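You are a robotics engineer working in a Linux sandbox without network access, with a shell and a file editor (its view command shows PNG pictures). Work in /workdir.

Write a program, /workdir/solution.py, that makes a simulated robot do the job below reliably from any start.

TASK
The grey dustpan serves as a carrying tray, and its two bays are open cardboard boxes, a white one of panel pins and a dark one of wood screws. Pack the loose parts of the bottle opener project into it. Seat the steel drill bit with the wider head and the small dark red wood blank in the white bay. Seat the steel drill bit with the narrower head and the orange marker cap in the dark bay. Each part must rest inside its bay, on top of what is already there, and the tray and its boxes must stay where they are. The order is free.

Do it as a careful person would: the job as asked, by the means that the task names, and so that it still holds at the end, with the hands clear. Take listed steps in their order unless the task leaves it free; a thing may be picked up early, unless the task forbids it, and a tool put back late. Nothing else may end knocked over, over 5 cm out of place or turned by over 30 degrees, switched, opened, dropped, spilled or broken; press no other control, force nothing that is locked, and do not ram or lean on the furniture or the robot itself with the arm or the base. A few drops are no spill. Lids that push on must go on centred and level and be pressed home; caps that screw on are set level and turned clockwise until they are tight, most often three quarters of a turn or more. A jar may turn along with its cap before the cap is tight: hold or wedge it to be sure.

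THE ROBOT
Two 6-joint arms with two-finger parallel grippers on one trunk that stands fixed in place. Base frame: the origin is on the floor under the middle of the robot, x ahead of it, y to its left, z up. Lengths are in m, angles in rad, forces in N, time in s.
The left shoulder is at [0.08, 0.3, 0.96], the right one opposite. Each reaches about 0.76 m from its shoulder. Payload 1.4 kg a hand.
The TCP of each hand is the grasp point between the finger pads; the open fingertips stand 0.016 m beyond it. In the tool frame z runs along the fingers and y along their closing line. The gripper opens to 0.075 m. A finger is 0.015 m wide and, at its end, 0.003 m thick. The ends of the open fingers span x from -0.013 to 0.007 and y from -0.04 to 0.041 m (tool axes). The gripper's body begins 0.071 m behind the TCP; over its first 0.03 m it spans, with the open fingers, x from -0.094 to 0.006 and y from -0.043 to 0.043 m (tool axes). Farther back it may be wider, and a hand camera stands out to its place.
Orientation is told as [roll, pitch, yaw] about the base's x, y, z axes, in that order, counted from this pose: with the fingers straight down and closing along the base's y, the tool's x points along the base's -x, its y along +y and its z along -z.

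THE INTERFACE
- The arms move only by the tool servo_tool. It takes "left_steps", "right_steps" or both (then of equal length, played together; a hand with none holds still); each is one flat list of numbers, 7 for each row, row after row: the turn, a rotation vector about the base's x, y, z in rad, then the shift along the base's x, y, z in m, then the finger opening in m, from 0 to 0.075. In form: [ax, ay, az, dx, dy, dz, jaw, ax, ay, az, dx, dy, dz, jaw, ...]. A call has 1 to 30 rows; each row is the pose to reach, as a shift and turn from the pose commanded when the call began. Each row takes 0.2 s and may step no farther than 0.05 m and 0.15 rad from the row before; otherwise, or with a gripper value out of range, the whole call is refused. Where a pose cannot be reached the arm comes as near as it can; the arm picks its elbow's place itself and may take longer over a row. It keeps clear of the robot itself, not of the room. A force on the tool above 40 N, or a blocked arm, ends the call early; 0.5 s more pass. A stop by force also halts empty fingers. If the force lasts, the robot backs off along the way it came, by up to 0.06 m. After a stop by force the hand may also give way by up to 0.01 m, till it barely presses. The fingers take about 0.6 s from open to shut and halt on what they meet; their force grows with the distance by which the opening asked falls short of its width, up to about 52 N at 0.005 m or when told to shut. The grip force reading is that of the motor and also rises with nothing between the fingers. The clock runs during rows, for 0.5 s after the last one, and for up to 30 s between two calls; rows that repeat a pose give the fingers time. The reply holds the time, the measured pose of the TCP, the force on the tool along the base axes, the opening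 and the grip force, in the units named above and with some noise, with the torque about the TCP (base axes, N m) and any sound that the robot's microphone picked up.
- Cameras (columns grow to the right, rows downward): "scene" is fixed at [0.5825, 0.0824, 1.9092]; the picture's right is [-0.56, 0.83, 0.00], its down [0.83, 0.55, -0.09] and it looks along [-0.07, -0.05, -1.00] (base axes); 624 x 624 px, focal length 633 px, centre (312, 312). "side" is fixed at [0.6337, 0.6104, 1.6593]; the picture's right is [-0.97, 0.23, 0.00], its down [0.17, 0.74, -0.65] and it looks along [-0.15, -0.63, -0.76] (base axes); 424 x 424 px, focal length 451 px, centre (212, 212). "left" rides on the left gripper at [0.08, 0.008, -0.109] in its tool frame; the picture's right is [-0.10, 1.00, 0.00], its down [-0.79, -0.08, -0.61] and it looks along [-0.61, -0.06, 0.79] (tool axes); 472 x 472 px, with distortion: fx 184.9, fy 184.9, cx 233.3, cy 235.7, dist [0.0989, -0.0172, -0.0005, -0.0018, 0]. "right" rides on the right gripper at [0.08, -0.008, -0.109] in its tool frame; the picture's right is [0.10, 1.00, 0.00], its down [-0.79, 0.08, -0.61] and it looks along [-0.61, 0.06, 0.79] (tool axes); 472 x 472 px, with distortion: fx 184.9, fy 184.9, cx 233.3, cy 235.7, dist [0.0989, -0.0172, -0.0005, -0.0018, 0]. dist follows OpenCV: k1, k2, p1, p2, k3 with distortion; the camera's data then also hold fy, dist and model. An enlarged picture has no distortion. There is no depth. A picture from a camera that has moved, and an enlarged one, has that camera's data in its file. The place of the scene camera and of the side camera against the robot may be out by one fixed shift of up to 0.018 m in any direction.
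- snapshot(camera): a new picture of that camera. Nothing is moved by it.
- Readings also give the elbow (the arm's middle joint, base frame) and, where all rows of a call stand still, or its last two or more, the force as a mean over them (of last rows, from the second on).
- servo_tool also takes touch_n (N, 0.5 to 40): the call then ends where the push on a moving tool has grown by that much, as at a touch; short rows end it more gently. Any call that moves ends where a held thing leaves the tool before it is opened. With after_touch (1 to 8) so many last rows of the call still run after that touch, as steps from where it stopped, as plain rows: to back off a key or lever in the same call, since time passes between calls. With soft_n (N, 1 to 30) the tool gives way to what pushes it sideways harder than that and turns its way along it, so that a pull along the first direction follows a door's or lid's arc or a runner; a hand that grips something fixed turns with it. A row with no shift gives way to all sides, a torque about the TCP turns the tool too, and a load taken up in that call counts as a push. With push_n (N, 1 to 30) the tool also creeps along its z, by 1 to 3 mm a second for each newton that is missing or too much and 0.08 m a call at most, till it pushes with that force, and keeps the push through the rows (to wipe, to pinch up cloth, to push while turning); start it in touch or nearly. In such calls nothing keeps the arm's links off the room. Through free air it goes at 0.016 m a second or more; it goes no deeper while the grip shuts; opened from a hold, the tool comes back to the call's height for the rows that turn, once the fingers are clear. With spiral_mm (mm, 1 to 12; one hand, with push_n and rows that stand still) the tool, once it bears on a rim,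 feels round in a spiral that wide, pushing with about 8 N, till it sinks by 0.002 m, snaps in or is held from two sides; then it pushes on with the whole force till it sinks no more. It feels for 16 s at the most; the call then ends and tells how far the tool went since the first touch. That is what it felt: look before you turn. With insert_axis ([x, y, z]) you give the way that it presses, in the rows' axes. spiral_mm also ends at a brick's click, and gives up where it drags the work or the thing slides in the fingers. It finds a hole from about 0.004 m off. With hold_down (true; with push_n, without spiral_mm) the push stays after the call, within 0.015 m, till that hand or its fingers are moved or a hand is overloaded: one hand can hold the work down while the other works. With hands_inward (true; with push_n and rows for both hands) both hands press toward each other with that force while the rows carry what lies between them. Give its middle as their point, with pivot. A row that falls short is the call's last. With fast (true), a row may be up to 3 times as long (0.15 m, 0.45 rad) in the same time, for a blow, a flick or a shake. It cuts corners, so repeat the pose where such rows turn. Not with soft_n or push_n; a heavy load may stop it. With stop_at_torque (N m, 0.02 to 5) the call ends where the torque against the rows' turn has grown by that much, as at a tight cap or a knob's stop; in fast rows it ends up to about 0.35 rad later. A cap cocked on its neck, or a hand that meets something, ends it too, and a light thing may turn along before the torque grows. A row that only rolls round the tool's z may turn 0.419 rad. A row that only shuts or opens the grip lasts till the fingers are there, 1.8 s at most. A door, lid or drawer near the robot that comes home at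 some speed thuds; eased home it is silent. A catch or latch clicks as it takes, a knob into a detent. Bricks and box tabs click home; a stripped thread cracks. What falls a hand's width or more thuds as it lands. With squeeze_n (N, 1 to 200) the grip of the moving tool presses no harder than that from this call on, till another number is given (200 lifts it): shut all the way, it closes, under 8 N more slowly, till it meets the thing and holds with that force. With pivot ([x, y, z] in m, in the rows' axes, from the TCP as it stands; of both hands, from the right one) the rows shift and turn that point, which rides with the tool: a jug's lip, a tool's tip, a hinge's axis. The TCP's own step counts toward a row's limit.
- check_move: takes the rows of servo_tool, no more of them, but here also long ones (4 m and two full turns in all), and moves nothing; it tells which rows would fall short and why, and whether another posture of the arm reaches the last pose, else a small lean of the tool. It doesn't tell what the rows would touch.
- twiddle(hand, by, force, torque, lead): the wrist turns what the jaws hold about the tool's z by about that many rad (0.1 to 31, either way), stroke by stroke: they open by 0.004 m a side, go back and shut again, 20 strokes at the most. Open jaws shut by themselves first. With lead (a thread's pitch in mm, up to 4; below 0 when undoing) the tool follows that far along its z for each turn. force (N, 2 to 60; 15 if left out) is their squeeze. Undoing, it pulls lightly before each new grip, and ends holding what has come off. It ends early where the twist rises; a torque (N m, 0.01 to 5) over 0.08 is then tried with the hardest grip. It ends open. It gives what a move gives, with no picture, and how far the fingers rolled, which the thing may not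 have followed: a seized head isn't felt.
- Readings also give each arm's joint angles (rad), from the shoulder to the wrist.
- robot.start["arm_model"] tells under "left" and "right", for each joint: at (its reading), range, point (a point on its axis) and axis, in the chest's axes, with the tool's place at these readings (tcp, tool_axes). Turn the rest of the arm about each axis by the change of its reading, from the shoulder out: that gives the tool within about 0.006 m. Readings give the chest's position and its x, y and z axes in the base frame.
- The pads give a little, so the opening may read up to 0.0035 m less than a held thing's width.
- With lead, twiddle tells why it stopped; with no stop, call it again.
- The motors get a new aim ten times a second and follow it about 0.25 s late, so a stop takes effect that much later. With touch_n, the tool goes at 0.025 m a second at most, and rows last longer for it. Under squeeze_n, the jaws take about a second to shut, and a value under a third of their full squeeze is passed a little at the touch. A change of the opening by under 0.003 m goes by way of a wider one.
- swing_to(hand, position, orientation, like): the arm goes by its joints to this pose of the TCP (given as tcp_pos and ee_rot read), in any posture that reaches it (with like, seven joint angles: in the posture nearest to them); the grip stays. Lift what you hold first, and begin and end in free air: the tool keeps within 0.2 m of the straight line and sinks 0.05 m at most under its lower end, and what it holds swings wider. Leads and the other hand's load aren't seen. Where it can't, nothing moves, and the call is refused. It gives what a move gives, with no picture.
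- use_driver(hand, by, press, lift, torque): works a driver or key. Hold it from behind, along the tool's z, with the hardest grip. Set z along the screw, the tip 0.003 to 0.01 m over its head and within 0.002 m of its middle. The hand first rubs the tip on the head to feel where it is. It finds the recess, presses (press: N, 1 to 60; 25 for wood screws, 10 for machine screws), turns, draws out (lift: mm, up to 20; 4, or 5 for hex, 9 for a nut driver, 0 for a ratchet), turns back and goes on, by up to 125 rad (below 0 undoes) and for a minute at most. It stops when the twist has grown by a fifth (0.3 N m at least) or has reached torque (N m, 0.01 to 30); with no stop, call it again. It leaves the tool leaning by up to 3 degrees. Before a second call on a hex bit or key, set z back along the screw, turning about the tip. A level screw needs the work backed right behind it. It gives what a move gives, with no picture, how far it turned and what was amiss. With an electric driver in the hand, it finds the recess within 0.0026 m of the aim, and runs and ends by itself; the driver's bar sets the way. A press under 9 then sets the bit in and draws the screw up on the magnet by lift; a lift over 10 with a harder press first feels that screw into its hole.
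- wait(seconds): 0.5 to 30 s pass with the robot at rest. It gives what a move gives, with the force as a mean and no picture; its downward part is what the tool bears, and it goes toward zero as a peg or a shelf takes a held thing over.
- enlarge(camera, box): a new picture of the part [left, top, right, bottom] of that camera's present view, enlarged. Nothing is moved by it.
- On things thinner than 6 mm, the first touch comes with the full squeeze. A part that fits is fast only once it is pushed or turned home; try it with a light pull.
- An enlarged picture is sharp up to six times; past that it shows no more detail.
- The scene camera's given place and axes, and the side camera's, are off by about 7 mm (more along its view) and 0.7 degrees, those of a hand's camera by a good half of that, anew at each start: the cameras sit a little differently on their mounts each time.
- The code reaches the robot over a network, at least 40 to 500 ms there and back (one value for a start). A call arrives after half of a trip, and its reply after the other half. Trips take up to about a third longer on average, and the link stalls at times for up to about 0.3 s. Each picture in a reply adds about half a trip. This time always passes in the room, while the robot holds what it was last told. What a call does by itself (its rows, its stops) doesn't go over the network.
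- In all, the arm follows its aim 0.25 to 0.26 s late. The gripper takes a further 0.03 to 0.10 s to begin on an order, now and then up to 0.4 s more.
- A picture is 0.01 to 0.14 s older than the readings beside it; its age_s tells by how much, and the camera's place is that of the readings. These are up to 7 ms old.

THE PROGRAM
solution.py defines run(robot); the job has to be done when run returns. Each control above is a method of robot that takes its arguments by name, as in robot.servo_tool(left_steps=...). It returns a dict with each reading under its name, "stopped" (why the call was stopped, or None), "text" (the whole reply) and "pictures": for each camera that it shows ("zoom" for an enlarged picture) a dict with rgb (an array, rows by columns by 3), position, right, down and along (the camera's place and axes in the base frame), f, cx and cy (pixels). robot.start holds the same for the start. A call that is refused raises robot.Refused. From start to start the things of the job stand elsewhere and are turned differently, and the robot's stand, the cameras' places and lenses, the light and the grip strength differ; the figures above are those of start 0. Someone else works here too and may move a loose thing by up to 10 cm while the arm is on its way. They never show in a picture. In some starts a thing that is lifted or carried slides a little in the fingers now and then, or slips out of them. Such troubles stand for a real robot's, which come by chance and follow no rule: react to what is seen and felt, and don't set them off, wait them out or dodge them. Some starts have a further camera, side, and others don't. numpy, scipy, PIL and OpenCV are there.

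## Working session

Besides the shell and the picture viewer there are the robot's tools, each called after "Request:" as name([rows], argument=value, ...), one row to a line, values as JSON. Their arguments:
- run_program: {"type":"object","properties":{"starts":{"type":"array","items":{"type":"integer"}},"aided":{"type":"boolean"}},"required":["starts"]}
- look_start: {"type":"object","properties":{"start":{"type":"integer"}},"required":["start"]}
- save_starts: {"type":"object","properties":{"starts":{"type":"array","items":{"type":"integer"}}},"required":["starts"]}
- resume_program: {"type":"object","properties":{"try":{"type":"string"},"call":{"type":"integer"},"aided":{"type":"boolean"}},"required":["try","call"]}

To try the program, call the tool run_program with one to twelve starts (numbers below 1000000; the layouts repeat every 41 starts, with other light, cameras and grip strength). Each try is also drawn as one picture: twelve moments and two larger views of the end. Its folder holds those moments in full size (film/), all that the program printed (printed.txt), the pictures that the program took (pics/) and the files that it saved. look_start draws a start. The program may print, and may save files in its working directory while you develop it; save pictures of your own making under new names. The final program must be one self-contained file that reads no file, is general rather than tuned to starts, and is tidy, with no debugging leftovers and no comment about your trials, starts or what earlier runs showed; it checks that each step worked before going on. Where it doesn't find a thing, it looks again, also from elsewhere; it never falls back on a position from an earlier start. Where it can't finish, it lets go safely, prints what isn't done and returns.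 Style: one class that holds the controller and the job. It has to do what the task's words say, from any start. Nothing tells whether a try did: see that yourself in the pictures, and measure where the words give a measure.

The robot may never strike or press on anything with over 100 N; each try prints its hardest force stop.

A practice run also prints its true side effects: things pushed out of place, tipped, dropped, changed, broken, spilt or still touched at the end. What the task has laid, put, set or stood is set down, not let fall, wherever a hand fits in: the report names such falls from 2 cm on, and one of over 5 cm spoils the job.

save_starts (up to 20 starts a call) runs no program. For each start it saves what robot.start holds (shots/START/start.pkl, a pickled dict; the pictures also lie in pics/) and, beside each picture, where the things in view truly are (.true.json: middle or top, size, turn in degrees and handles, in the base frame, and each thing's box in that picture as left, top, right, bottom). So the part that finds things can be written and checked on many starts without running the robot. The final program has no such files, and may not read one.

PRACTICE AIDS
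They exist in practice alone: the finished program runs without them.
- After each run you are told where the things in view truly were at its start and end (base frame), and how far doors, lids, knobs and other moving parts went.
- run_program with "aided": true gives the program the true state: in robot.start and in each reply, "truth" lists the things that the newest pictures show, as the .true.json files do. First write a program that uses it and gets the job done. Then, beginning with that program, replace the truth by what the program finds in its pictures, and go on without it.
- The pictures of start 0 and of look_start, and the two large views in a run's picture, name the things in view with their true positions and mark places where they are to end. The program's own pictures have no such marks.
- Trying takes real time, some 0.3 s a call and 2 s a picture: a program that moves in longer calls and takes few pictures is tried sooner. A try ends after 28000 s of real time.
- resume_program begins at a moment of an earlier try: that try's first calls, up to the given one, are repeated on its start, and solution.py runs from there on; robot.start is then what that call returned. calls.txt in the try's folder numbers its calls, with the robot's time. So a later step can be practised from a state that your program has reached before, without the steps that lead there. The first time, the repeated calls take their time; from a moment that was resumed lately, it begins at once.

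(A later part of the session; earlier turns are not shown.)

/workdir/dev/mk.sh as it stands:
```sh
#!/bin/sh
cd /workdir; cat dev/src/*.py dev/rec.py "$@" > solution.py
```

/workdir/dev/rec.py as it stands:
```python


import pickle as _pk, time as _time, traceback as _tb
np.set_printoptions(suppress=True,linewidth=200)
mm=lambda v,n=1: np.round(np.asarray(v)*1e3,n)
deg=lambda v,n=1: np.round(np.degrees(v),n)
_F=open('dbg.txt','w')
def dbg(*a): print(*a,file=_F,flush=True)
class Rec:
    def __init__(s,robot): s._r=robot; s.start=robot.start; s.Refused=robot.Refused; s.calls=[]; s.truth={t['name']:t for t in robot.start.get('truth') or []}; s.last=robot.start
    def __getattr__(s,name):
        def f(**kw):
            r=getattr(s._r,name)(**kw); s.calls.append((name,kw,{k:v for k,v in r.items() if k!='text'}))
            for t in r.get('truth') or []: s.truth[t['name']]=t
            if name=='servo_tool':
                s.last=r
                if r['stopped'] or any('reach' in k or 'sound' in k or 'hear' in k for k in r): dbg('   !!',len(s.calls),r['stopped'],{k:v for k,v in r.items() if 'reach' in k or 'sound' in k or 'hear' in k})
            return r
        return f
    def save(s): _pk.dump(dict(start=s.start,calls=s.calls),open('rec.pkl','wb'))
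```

```bash
cd /workdir/dev/src; cat d_scene.py
```

```text
    # ------------------------------------------------------------------ the scene

    def snapshot(self, camera):
        return view_of(self.robot.snapshot(camera=camera)["pictures"][camera])

    def enlarge(self, camera, middle, half):
        size = self.robot.start["pictures"][camera]["rgb"].shape[0]
        half = int(min(half, size // 2))
        u, v = (int(value) for value in np.clip(middle, half, size - half))
        reply = self.robot.enlarge(camera=camera, box=[u - half, v - half, u + half, v + half])
        return view_of(reply["pictures"]["zoom"])

    def close_up(self, point, reach, camera="scene"):
        """An enlarged picture from a fixed camera that reaches this far around the point."""
        whole = view_of(self.robot.start["pictures"][camera])
        half = reach * whole.focal[0] / ((point - whole.pos) @ whole.rot[:, 2])
        return self.enlarge(camera, project(whole, point), half)

    def learn_grain(self, view):
        """Adds the bare wood in a scene picture to the map."""
        ground = map_grid(GRAIN_CELL * 20, BENCH)
        rows, columns = np.nonzero(sample(np.ones(view.rgb.shape[:2]), project(view, ground)))
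        if len(rows) == 0:
            return
        window = np.s_[rows.min() * 20:rows.max() * 20 + 20,
                       columns.min() * 20:columns.max() * 20 + 20]
        xs, ys = (o + GRAIN_CELL * np.arange(w.start, w.stop) for o, w in zip(MAP_ORIGIN, window))
        pixels = project(view, grid(xs, ys, BENCH))
        wood = (sample(colours(view.rgb)["wood"], pixels) > 0.5).astype(np.uint8)
        wood = cv2.erode(cv2.medianBlur(wood, 5), disc(6))
        pattern = grain(sample(view.rgb, pixels), wood, GRAIN_CELL)
        layers = np.dstack([pattern, *np.gradient(pattern, GRAIN_CELL), wood])
        wood = cv2.erode(wood, disc(1)) > 0
        self.grain_count[window] += wood
        share = (wood / np.maximum(self.grain_count[window], 1))[..., None]
        self.grain_map[window] += share * (layers - self.grain_map[window])

    @staticmethod
    def find_tray(view):
        """The dustpan's pose, with x toward its dark lip, or None."""
        grey = 1 - colours(view.rgb)["wood"]
        mask = sample(grey, project(view, map_grid(0.002, BENCH + 0.02))) > 0.5
        boxes = [cv2.minAreaRect(blob) for blob in blobs(cv2.medianBlur(np.uint8(mask), 7), 15)]
        misfit = [np.abs(np.sort(box[1]) * 0.001 - TRAY_HALF).max() for box in boxes]
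        if not boxes or min(misfit) > 0.03:
            return None
        middle, _, angle = boxes[np.argmin(misfit)]
        pos = np.r_[MAP_ORIGIN + 0.002 * np.array(middle[::-1]), BENCH]
        yaws = np.radians(np.arange(0, 360, 90) - angle)
        strips = grid(TRAY_HALF[0] - np.array([0.07, 0.025]), np.linspace(-0.08, 0.08, 30), 0)
        level = brightness(view.rgb)
        floor, lip = (sample(level, project(view, placed(strip, pos, about(Z, yaws))))
                      for strip in strips)
        yaw = yaws[np.percentile(floor - lip, 25, axis=1).argmax()]
        rays = tray_corners(pos, about(Z, yaw)) - view.pos
        corners = (view.pos + to_level(view.pos, rays) - pos) @ about(Z, yaw)
        hull = corners[cv2.convexHull(np.float32(corners[:, :2]), returnPoints=False).ravel()]
        edges = polyline([*hull, hull[0]], 0.004)
        outward = unit(np.cross(np.roll(edges, -1, axis=0) - edges, Z))

        def cost(trial):
            pose = vectors(trial[:, 0], trial[:, 1], BENCH), about(Z, trial[:, 2])
            greys = np.array([sample(grey, project(view, placed(edges + gap * outward, *pose)))
                              for gap in (-0.008, -0.002, 0.002, 0.008)])
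            return (greys[2:] - greys[:2]).mean(axis=(0, 2))

        (x, y, yaw), fit = search(cost, [*pos[:2], yaw], [0.012, 0.012, 0.08])
        return Record(pos=np.array([x, y, BENCH]), rot=about(Z, yaw)) if fit < -0.44 else None

    def find_bays(self, view):
        """Finds both boxes' mouths; the white box has the paler walls and the wider mouth."""
        halves = vectors(-0.025, [-0.057, 0.057], RIM - BENCH)
        guesses = placed(halves, self.tray.pos, self.tray.rot)
        bays = sorted((self.find_mouth(view, guess) for guess in guesses),
                      key=lambda bay: bay.shade + 80 * bay.half[1])
        return dict(zip(("dark", "white"), bays))

    def find_mouth(self, view, guess):
        """Finds a box's mouth near a place, by the pale cut edge of the card."""
        level = brightness(blur(view.rgb, 0.6))
        offsets = np.arange(-280, 281) * 0.00025
        fits = []
        for yaw in np.radians(np.arange(-6, 6.1, 0.75)):
            rot = self.tray.rot @ about(Z, yaw + np.pi / 2)
            flat = sample(level, project(view, placed(grid(offsets, offsets, 0), guess, rot)))
            ends = self.edge_pair(flat[:, np.abs(offsets) < 0.017], offsets, 0.087, 0.104)
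            sides = self.edge_pair(flat[np.abs(offsets) < 0.032].T, offsets, 0.053, 0.068)
            middle, half, strength = np.array([ends, sides]).T
            pos = guess + rot @ [*middle, 0]
            fits.append(Record(pos=pos, rot=rot, half=half, strength=strength))
        bay = max(fits, key=lambda fit: fit.strength.sum())
        require(bay.strength.min() > 0.15, "the boxes aren't to be seen")
        a, b = bay.half + 0.0008
        walls = polyline([[a, b, 0], [-a, b, 0], [-a, -b, 0], [a, -b, 0], [a, b, 0]], 0.002)
        bay.shade = sample(level, project(view, placed(walls, bay.pos, bay.rot))).mean()
        bay.pattern = pattern_around(view, bay.pos, bay.rot, bay.half + 0.003)
        return bay

    @staticmethod
    def follow_box(bay, view):
        """A bay as it stands in a later close-up, found by the pattern that it showed at first."""
        fits = []
        for rot in bay.rot @ about(Z, np.radians(np.arange(-8, 8.1, 0.5))):
            around = pattern_around(view, bay.pos, rot, bay.half + 0.035)
            score = cv2.matchTemplate(around, bay.pattern, cv2.TM_CCORR_NORMED)
            shift = np.unravel_index(score.argmax(), score.shape) - (np.array(score.shape) - 1) / 2
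            pos = bay.pos + rot @ [*shift * GRAIN_CELL, 0]
            fits.append(dict(pos=pos, rot=rot, score=score.max()))
        best = max(fits, key=lambda fit: fit["score"])
        return Record(**vars(bay) | best) if best["score"] > 0.25 else bay

    @staticmethod
    def edge_pair(strip, offsets, least, most):
        """Middle, half distance and strength of two bright lines with shade between them."""
        lines = []
        for inward in (5, -5):
            rise = strip - np.roll(strip, -inward, axis=0)
            ridge = rise + 0.7 * np.minimum(rise, strip - np.roll(strip, inward, axis=0))
            lines.append(ndimage.gaussian_filter1d(np.clip(ridge, 0, 1.5).mean(axis=1), 1.0))
        gap = offsets[None, :] - offsets[:, None]
        score = np.sqrt(np.outer(*lines)) * (gap > least) * (gap < most)
        low, high = offsets[list(np.unravel_index(score.argmax(), score.shape))]
        return (low + high) / 2, (high - low) / 2, score.max()

    @staticmethod
    def spot_part(part, view, likeness, level):
        """The likeliest places (x, y, yaw) of a part in a picture, the best first."""
        cell = 0.002
        flat = sample(likeness, project(view, map_grid(cell, level)))
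        around = grid(*[np.arange(-28, 29) * cell] * 2, 0)
        yaws = np.radians(np.arange(0, 360, 8))
        scores = []
        for yaw in yaws:
            local = around @ about(Z, yaw)
            inside = np.any([(local[..., 0] > start) & (local[..., 0] < end)
                             & (np.abs(local[..., 1]) < half)
                             for start, end, half in part.pieces], axis=0).astype(np.float32)
            ring = cv2.dilate(inside, disc(4)) - cv2.dilate(inside, disc(1))
            scores.append(cv2.filter2D(flat, -1, inside / inside.sum() - ring / ring.sum()))
        score, turn = np.max(scores, axis=0), np.argmax(scores, axis=0)
        peaks = np.argwhere((score == cv2.dilate(score, disc(20))) & (score > 0.25))
        peaks = sorted(map(tuple, peaks), key=lambda peak: -score[peak])[:4]
        return [(*(MAP_ORIGIN + cell * np.array(peak)), yaws[turn[peak]]) for peak in peaks]

    def find_on_bench(self, part, view, enlarging=False):
        """The pose in which a picture shows the part lying on the bench, or None."""
        shares, steel = colours(view.rgb), part.colour == "steel"
        likeness = shares[part.colour] * (1 - self.without_tray(view).hidden)
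        if steel:
            likeness *= ramp(blur(shares["bright"], view.focal[0] / 900), 0.0, 0.55)
        for guess in self.spot_part(part, view, likeness, BENCH + 0.01):
            close = self.close_up(np.r_[guess[:2], BENCH], 0.09) if enlarging else view
            found = self.fit_lying(part, self.without_tray(close), guess)
            if found.score > 0.42 and (not steel or self.is_this_bit(part, close, found)):
                return found
        return None

    def find_on_tray(self, part, view):
        """The pose in which a close-up shows the part lying or leaning on the tray, or None.

        Steel doesn't stand out there by its colour, only by the pattern that it has covered.
        A tail that was dipped into the bay before it was let go can't be on the rim.
        """
        shown, relief = colours(view.rgb)[part.colour], self.relief()
        if part.colour == "steel":
            changed = changes(view.rgb, self.updated(part.tray_before, view))
            shown = changed * ramp(blur(shown, 3), 0, 0.3)
        skins = [surface(part, [piece]) for piece in part.pieces[:2]]

        def cost(trial):
            pos, rot = leaning_pose(part, *trial.T, relief)
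            shares = []
            for skin in skins:
                tops = placed(skin * X, pos, rot) + np.abs(skin[:, 2]).max() * Z
                points = placed(skin[::3] * [1, 0.8, 0.8], pos, rot)
                shares.append(self.agreement(sample(shown, project(view, points)), points,
                                             tops[:, ::3], view.pos))
            shares[0] *= length(np.cross(rot[..., 0], unit(pos - view.pos)))
            tail, head = end_heights(part, pos, rot)
            unlikely = (tail > SEATED) | ((head > SEATED) & (head < -0.002))
            return part.dipped * (tail > SEATED) + 0.12 * unlikely - np.mean(shares, axis=0)

        pixels = np.argwhere(cv2.erode(shown, disc(3)) > 0.5)[:, ::-1]
        if len(pixels) == 0:
            return None
        rng = np.random.default_rng(0)
        seeds = view.pos + to_level(view.pos, rays_at(view, rng.choice(pixels, 4000)), RIM - 0.02)
        seeds += rng.normal(size=seeds.shape) * [0.012, 0.012, 10]
        place, least = search(cost, seeds[np.argsort(cost(seeds))[:30]], [0.005, 0.005, 0.2])
        pos, rot = leaning_pose(part, *place, relief)
        return Record(pos=pos, rot=rot) if least < -0.55 else None

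    def updated(self, before, view):
        """An earlier close-up of the tray, with its boxes shifted to where a new one shows them."""
        pixels = vectors(*np.indices(before.hidden.shape)[::-1])
        points = before.pos + to_level(before.pos, rays_at(before, pixels), RIM)
        half = BOX_HALF + 0.004
        covered = np.any([is_over(points, old, half) for old in before.bays.values()], axis=0)
        rgb = np.where(covered[..., None], view.rgb, before.rgb)
        for bay, old in ((self.bays[name], before.bays[name]) for name in self.bays):
            box = is_over(points, bay, half)
            earlier = placed((points[box] - bay.pos) @ bay.rot, old.pos, old.rot)
            rgb[box] = sample(before.rgb, project(before, earlier))
        return rgb

    def agreement(self, shown, points, tops, eye):
        """How well, -1 to 1, points on a part show just where nothing on the tray hides them."""
        at_rim = eye + to_level(eye, points - eye, RIM)
        bare = ramp(tops[..., 2] - FILL, 0.01, 0.02)
        rating = 2 * shown - 1
        for bay in self.bays.values():
            within = is_over(at_rim, bay, bay.half) * (bare * (2 * shown - 1) - (1 - bare) * shown)
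            boxed = is_over(points, bay, BOX_HALF) & (points[..., 2] < RIM)
            rating = np.where(boxed, within, rating)
        return rating.mean(axis=-1)

    def without_tray(self, view):
        """Marks what the tray hides in a picture."""
        corners = tray_corners(self.tray.pos, self.tray.rot)
        if np.all((corners - view.pos) @ view.rot[:, 2] > 0.1):
            paint(view.hidden, project(view, corners))
        return view

    @staticmethod
    def is_this_bit(part, view, pose):
        """Whether the grey patch at this pose is as pale, as long and as wide as the bit."""
        ray = unit(pose.pos - view.pos)
        side = unit(np.cross(pose.rot[:, 0], ray))
        axes = np.array([np.cross(ray, side), side, ray])
        around = grid(np.arange(-80, 81), np.arange(-30, 31), 0) / 1000
        pixels, shares = project(view, pose.pos + around @ axes), colours(view.rgb)
        grey = sample(shares["steel"] * (1 - view.hidden), pixels) > 0.5
        patches, _ = ndimage.label(ndimage.maximum_filter(ndimage.minimum_filter(grey, 3), 5))
        size = np.ptp(around[patches == patches[70:90, 30].max(), :2], axis=0) - 0.001
        skin = (placed(surface(part), pose.pos, pose.rot) - view.pos) @ axes.T
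        long, wide = size / length(pose.pos - view.pos) / np.ptp(skin[:, :2] / skin[:, 2:], axis=0)
        shine = sample(shares["bright"], pixels[50:105, 27:34]).mean()
        return shine > 0.42 and 0.8 < long < 1.2 and 0.65 < wide < 1.2

    @staticmethod
    def outline_fit(part, view):
        """A function that rates, 0 to 1, how well the picture shows the part at many poses."""
        layers = np.dstack([view.hidden, colours(view.rgb)[part.colour],
                            np.log(blur(view.rgb[..., :2], 0.7) + 8)]).astype(np.float32)
        by_edge = 0.5 if part.colour == "steel" else 0.35

        def fit(pos, rot, gap):
            points, normals, counts = outline(part, pos, rot, view.pos)
            inner, outer = (sample(layers, project(view, points + way * normals))
                            for way in (-gap, gap))
            step, seen = inner - outer, (1 - inner[..., 0]) * (1 - outer[..., 0])
            edge = length(step[..., 2:])
            rating = (1 - by_edge) * step[..., 1] + by_edge * edge / (edge + 0.25)
            return np.average(seen * rating + (1 - seen) * 0.25, axis=1, weights=counts)

        return fit

    def fit_lying(self, part, view, guess):
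        """The pose near the guess (x, y, yaw) in which the part lies, and how well it fits."""
        fit = self.outline_fit(part, view)

        def cost(trial, gap):
            pose = resting_pose(part, *trial.T)
            return -(fit(*pose, gap) + fit(*pose, gap / 2)) / 2

        results = []
        for flip in (0, np.pi)[:len(part.pieces)]:
            rough, _ = search(partial(cost, gap=0.004), np.add(guess, [0, 0, flip]),
                              [0.006, 0.006, 0.12], 200, 5)
            results.append(search(partial(cost, gap=0.0015), rough, [0.0015, 0.0015, 0.03], 120, 6))
        place, _ = min(results, key=lambda result: result[1])
        pos, rot = resting_pose(part, *place)
        return Record(pos=pos, rot=rot, score=fit(pos[None], rot[None], 0.002)[0])

    @staticmethod
    def mark_edges(part, view):
        """The edges that a part shows in a picture of the fingers, as places on the part."""
        inside = np.zeros(view.hidden.shape, np.uint8)
        for piece in part.pieces:
            paint(inside, project(view, placed(surface(part, [piece]), *part.grip)))
        wood = cv2.erode(colours(view.rgb)["wood"], disc(2))
        field = edge_field(view.rgb)
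        strong = cv2.dilate(inside, disc(0.02 * view.focal[0])) * (length(field) > 0.45 + wood / 3)
        rows, columns = np.random.default_rng(0).permutation(np.argwhere(strong))[:800].T
        rays = rays_at(view, np.c_[columns, rows])
        body = np.vstack([surface(part) * [1, share, share] for share in np.linspace(0.1, 1, 8)])
        body = placed(body, *part.grip) - view.pos
        depths = rays @ body.T
        aside = np.sqrt(over(length(body) ** 2, depths ** 2))
        nearest = body[(over(aside, 0.002) + 0.15 * depths).argmin(axis=1)]
        points = view.pos + rays * length(nearest)[:, None]
        free = (view.hidden[rows, columns] == 0) | (points[:, 0] > 0.010)
        edges = field[rows[free], columns[free]]
        lengthwise = edges[:, :1] > 0.3
        weights = np.abs(lengthwise - lengthwise.sum() / max(len(edges), 1)) + 0.05
        return Record(points=(points[free] - part.grip[0]) @ part.grip[1],
                      edges=edges * weights / (edges ** 2 * weights).sum())

    @staticmethod
    def fit_held(part, view):
        """The pose between the fingers in which a part's marked edges fit best, and how well."""
        field = edge_field(view.rgb)
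        pos, rot = part.grip
        turn_shows = part.square or abs(rot[1, 0]) < 0.5

        def poses(trial):
            shift, turn = vectors(trial[..., 0], 0, trial[..., 1]), trial[..., 2] * turn_shows
            return about(Y, turn) @ (pos - PINCH) + PINCH + shift, about(Y, turn) @ rot

        def cost(trial, image):
            found = sample(image, project(view, placed(part.marks.points, *poses(trial))))
            return np.abs(trial) @ [8, 8, 0.15] - (found * part.marks.edges).sum(axis=(1, 2))

        rough, fine = (partial(cost, image=image) for image in (blur(field, 2.5), field))
        seeds = [search(rough, [0, 0, turn], [0.005, 0.005, 0.2], 300, 5)[0]
                 for turn in (-0.4, 0, 0.4)]
        slide, least = min((search(fine, seed, [0.002, 0.002, 0.04], 100, 8)
                            for seed in [*seeds, np.zeros(3)]), key=lambda result: result[1])
        return Record(grip=poses(slide), score=-least)

    def find_clutter(self, view):
        """Blocks for whatever else stands on the bench, each about as high as it is wide."""
        cell = 0.002
        ground = map_grid(cell, BENCH + 0.015)
        wood = sample(colours(view.rgb)["wood"], project(view, ground)) > 0.5
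        bench = np.zeros(wood.shape, np.uint8)
        paint(bench, max(blobs(wood, 2), key=cv2.contourArea))
        self.clutter = []
        unknown = clearance(ground, self.obstacles()[1:]) > 0.016
        for blob in blobs((cv2.erode(bench, disc(4)) > 0) & unknown & ~wood, 2):
            middle, size, angle = cv2.minAreaRect(blob)
            frame = Record(pos=np.r_[MAP_ORIGIN + cell * np.array(middle[::-1]), BENCH],
                           rot=about(Z, -np.radians(angle)))
            b, a = np.array(size) * cell / 2 + 0.002
            self.clutter.append(block(frame, [-a, -b, 0], [a, b, min(2 * a, 2 * b, 0.042)]))
```

```bash
cd /workdir; cat dev/show3.py; cat dev/trace.py; sed -n 55,116p runs/030_start36/calls.txt | cut -c1-150; ls runs/030_start36 runs/030_start36/pics | head -80
```

```text
import pickle,sys,cv2,numpy as np,glob
ims=[]
for tag in sys.argv[3:]:
    tag,_,k=tag.partition(':')
    D=pickle.load(open(glob.glob(f'/workdir/runs/*{tag}/rec.pkl')[0],'rb')); sz=int(sys.argv[2])
    r=D['calls'][int(k)-1][2] if k else [c[2] for c in D['calls'] if c[0]=='enlarge' and c[1]['camera']=='scene'][-1]
    im=cv2.resize(r['pictures']['zoom']['rgb'][30:-30,30:-30,::-1],(sz,sz),interpolation=cv2.INTER_AREA); cv2.putText(im,tag,(4,16),0,.5,(0,255,0)); ims.append(im)
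n=int(sys.argv[1])
while len(ims)%n: ims.append(ims[0]*0)
cv2.imwrite('/workdir/dev/t.png',np.vstack([np.hstack(ims[i:i+n]) for i in range(0,len(ims),n)]))
NAMES={'wide':'35 mm Forstner bit','wood':'red hardwood blank','narr':'20 mm Forstner bit','mark':'orange marker cap'}
BOX={'white':'box of panel pins','dark':'box of wood screws'}
I=lambda v:'['+' '.join('%d'%round(x) for x in np.ravel(v))+']'
F=lambda v:'['+' '.join('%.1f'%x for x in np.ravel(v))+']'
_print=print
def print(*a,**k):
    if 'file' in k: _print(*a,**k)
    else: dbg('SAY',*a)
class Traced(Packer):
    def tr(s,part):
        t=s.robot.truth.get(NAMES[part.name[:4]]); b=s.robot.truth.get(BOX[part.bay])
        return t and b and I(mm(np.array(t['centre'])-np.array(b['centre'])*[1,1,0]))+'t%d'%t['tilt'] or ''
    def rel(s,part,pos): return I(mm(pos-s.bays[part.bay].pos*[1,1,0]))
    def n(s): return '#%d'%len(s.robot.calls)
    def match_grain(s,*a): s.lastfit=Packer.match_grain(s,*a); return s.lastfit
    def sight(s,h,v):
        s.lastfit=None; e=s.estimate(h,h.joints,True); r=Packer.sight(s,h,v); f=s.lastfit
        dbg(s.n(),'  sight' if r else 'NO SIGHT',h.name[0],*(['%.2f'%f.score,F(mm(f.pos-e.pos)),F(deg(turn_between(e.rot,f.rot)))] if f else [])); return r
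    def find_eye(s,h):
        e=h.eye; r=Packer.find_eye(s,h); dbg(s.n(),'  eye' if r else 'NO EYE',F(mm(h.eye-e))); return r
    def fit_lying(s,part,*a):
        r=Packer.fit_lying(s,part,*a); dbg(s.n(),'  fit'+'T'*(len(a)>2),part.name[:4],'%.2f'%r.score,s.rel(part,r.pos),*([F(mm(r.pos-part.pos)),F(deg(turn_between(part.rot,r.rot))[2])] if part.pos is not None else [])); return r
    def fit_held(s,part,*a):
        r=Packer.fit_held(part,*a); d=length(placed(surface(part),*r.grip)-placed(surface(part),*part.grip)).max()
        dbg(s.n(),'  held' if d<.002 and r.score>.3 else 'SLID','%.2f'%r.score,mm(d),I(deg(turn_between(part.grip[1],r.grip[1]))[1]),s.tr(part)); return r
    def steer(s,h,*a,**k):
        n=len(s.robot.calls); s.wasb=False; r=Packer.steer(s,h,*a,**k); dbg(s.n(),'  steer' if not s.wasb else 'BLOCKED',len(s.robot.calls)-n,F(mm(r)),'lead',I(mm(s.lead(h))),h.load and s.tr(h.load) or ''); return r
    def is_blocked(s,h):
        r=Packer.is_blocked(s,h)
        if r and not s.wasb: dbg(s.n(),'LEAD',I(mm(s.lead(h))))
        s.wasb=s.wasb or r; return r
    def set_jaw(s,h,w):
        p=h.pos; r=Packer.set_jaw(s,h,w); dbg(s.n(),'  jaw',mm(w),mm(h.width),'moved',F(mm(h.pos-p))); return r
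    def plan(s,part,*a):
        g=Packer.plan(s,part,*a); dbg(s.n(),'PLAN',part.name[:4],s.tr(part),*([g.hand.name[0],'w%d'%mm(g.width),'%.0f %.0f'%(g.cost-g.release.cost,g.release.cost),'tilt',I(deg(np.arccos(min(1,-g.rot[2,2])))),I(mm(g.release.place[:3])),I(deg(g.release.place[3:6]))] if g else [])); return g
    def plan_release(s,h,part,grip,w,near=None):
        r=Packer.plan_release(s,h,part,grip,w,near)
        if near: dbg(s.n(),'  replan' if r.cost<near.cost+3 else 'REPLAN','%.0f'%r.cost,I(mm(r.place[:3])),I(deg(r.place[3:6])))
        return r
    def let_go(s,h):
        part=h.load; a=part and s.tr(part); Packer.let_go(s,h); dbg(s.n(),'LETGO',a,part and s.tr(part))
    def locate(s,part,*a):
        old=part.pos; Packer.locate(s,part,*a)
        if part.seated: dbg(s.n(),'SEATED',part.name[:4],s.rel(part,part.pos),s.tr(part))
        elif part.pos is None: dbg(s.n(),'LOST',part.name[:4],s.tr(part))
        elif not part.on_bench or old is not None and length(old-part.pos)>.006: dbg(s.n(),'FOUND',part.name[:4],part.on_bench,s.rel(part,part.pos),'t%d'%(90+deg(np.arcsin(part.rot[2,0]))),s.tr(part))
    def plan_relay(s,part,h):
        s.plan=partial(Packer.plan,s); g=Packer.plan_relay(s,part,h); del s.plan; dbg(s.n(),'TURN',g and ('%.0f'%g.cost+I(deg(turn_between(g.grasp.rot,g.setting.rot)))+I(mm(g.setting.pos-g.grasp.pos)))); return g
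    def plan_pull(s,part):
        g=Packer.plan_pull(s,part); dbg(s.n(),'PULL','%.0f'%g.cost,mm(g.opening),I(mm(g.shift))); return g
def run(robot):
    R=Rec(robot); t=_time.process_time()
    try: globals().get('Faulty',Traced)(R).run()
    finally: R.save(); dbg('CPU %.0f'%(_time.process_time()-t))
55 93.5 s servo_tool
56 94.4 s servo_tool
57 95.4 s servo_tool
58 96.4 s servo_tool
59 97.9 s servo_tool
60 98.2 s enlarge
61 100.8 s servo_tool
62 101.1 s enlarge
63 105.4 s servo_tool
64 105.6 s snapshot
65 106.7 s enlarge
66 110.4 s servo_tool
67 111.4 s servo_tool
68 112.5 s servo_tool
69 112.8 s snapshot
70 113.7 s enlarge
71 115.3 s servo_tool
72 116.9 s servo_tool
73 118.3 s servo_tool
74 119.2 s servo_tool
75 120.2 s servo_tool
76 121.2 s servo_tool
77 122.2 s servo_tool
78 123.1 s servo_tool
79 124.5 s servo_tool
80 125.9 s servo_tool
81 128.5 s servo_tool
82 129.6 s servo_tool
83 130.9 s servo_tool
84 132.1 s servo_tool
85 133.1 s servo_tool
86 134.1 s servo_tool
87 134.3 s snapshot
88 135.1 s enlarge
89 136.8 s servo_tool
90 138.2 s servo_tool
91 139.6 s servo_tool
92 140.6 s servo_tool
93 141.9 s servo_tool
94 142.9 s servo_tool
95 143.9 s servo_tool
96 144.9 s servo_tool
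97 145.8 s servo_tool
98 147.2 s servo_tool
99 148.8 s servo_tool
100 150.6 s servo_tool
101 151.8 s servo_tool
102 153.1 s servo_tool
103 154.1 s servo_tool
104 154.4 s snapshot
105 155.2 s enlarge
106 157.0 s servo_tool
107 158.3 s servo_tool
108 159.7 s servo_tool
109 161.1 s servo_tool
110 162.4 s servo_tool
111 163.4 s servo_tool
112 164.4 s servo_tool
113 165.6 s servo_tool
114 167.1 s servo_tool
115 169.4 s servo_tool
116 170.8 s servo_tool
runs/030_start36:
calls.txt
dbg.txt
film
film.png
pics
printed.txt
rec.pkl
solution.py

runs/030_start36/pics:
000_left.json
000_left.png
000_right.json
000_right.png
000_scene.json
000_scene.png
000_side.json
000_side.png
004_scene.json
004_scene.png
005_scene.json
005_scene.png
006_zoom.json
006_zoom.png
007_zoom.json
007_zoom.png
008_zoom.json
008_zoom.png
010_zoom.json
010_zoom.png
011_zoom.json
011_zoom.png
012_zoom.json
012_zoom.png
013_zoom.json
013_zoom.png
014_zoom.json
014_zoom.png
016_zoom.json
016_zoom.png
017_zoom.json
017_zoom.png
018_zoom.json
018_zoom.png
019_zoom.json
019_zoom.png
023_zoom.json
023_zoom.png
025_zoom.json
025_zoom.png
028_left.json
028_left.png
031_left.json
031_left.png
033_left.json
033_left.png
041_zoom.json
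041_zoom.png
043_zoom.json
043_zoom.png
045_right.json
045_right.png
048_right.json
048_right.png
050_right.json
050_right.png
058_left.json
058_left.png
061_left.json
061_left.png
076_zoom.json
076_zoom.png
078_zoom.json
078_zoom.png
081_left.json
081_left.png
082_zoom.json
082_zoom.png
087_left.json
```

```bash
cd /workdir/dev; python show3.py 3 400 030_start36:60 030_start36:62 030_start36:65 030_start36:70 030_start36:88 030_start36:105
```

```text
(no output)
```

View /workdir/dev/t.png

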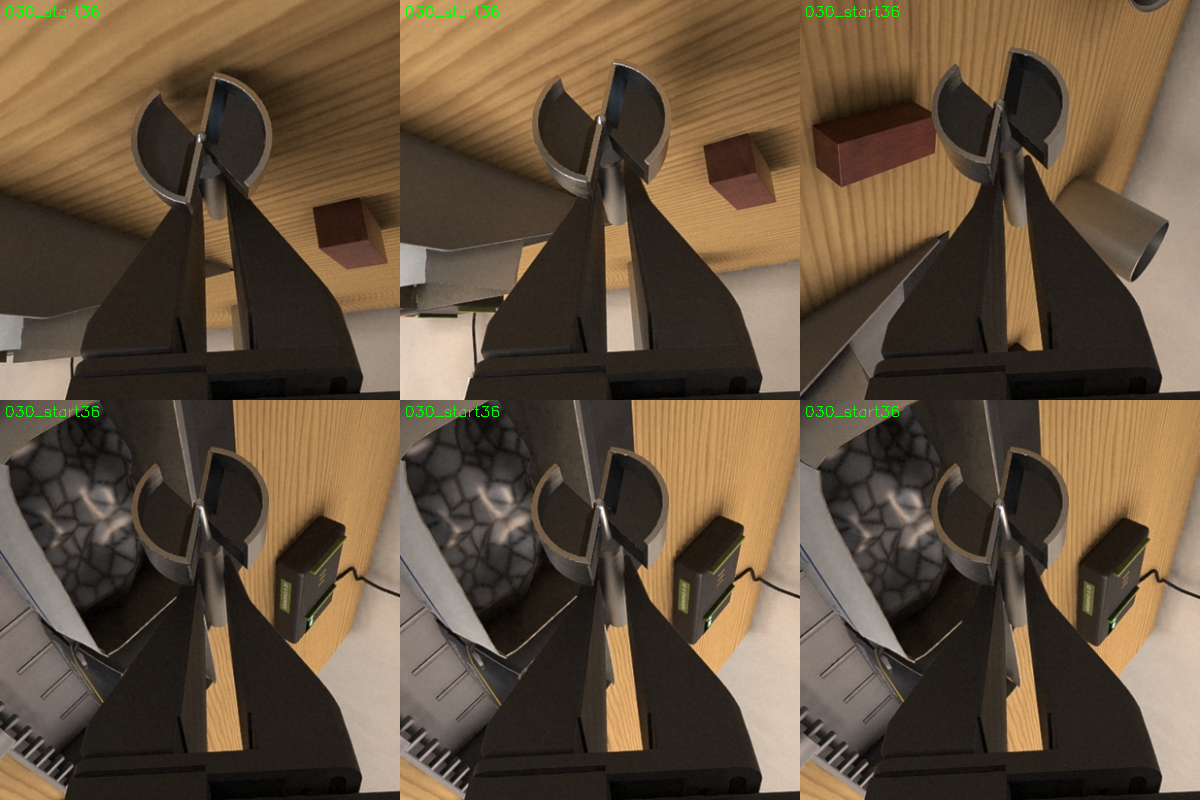

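```bash
cd /workdir; dev/mk.sh dev/trace.py; wc -l solution.py
```

```text
1762 solution.py
```

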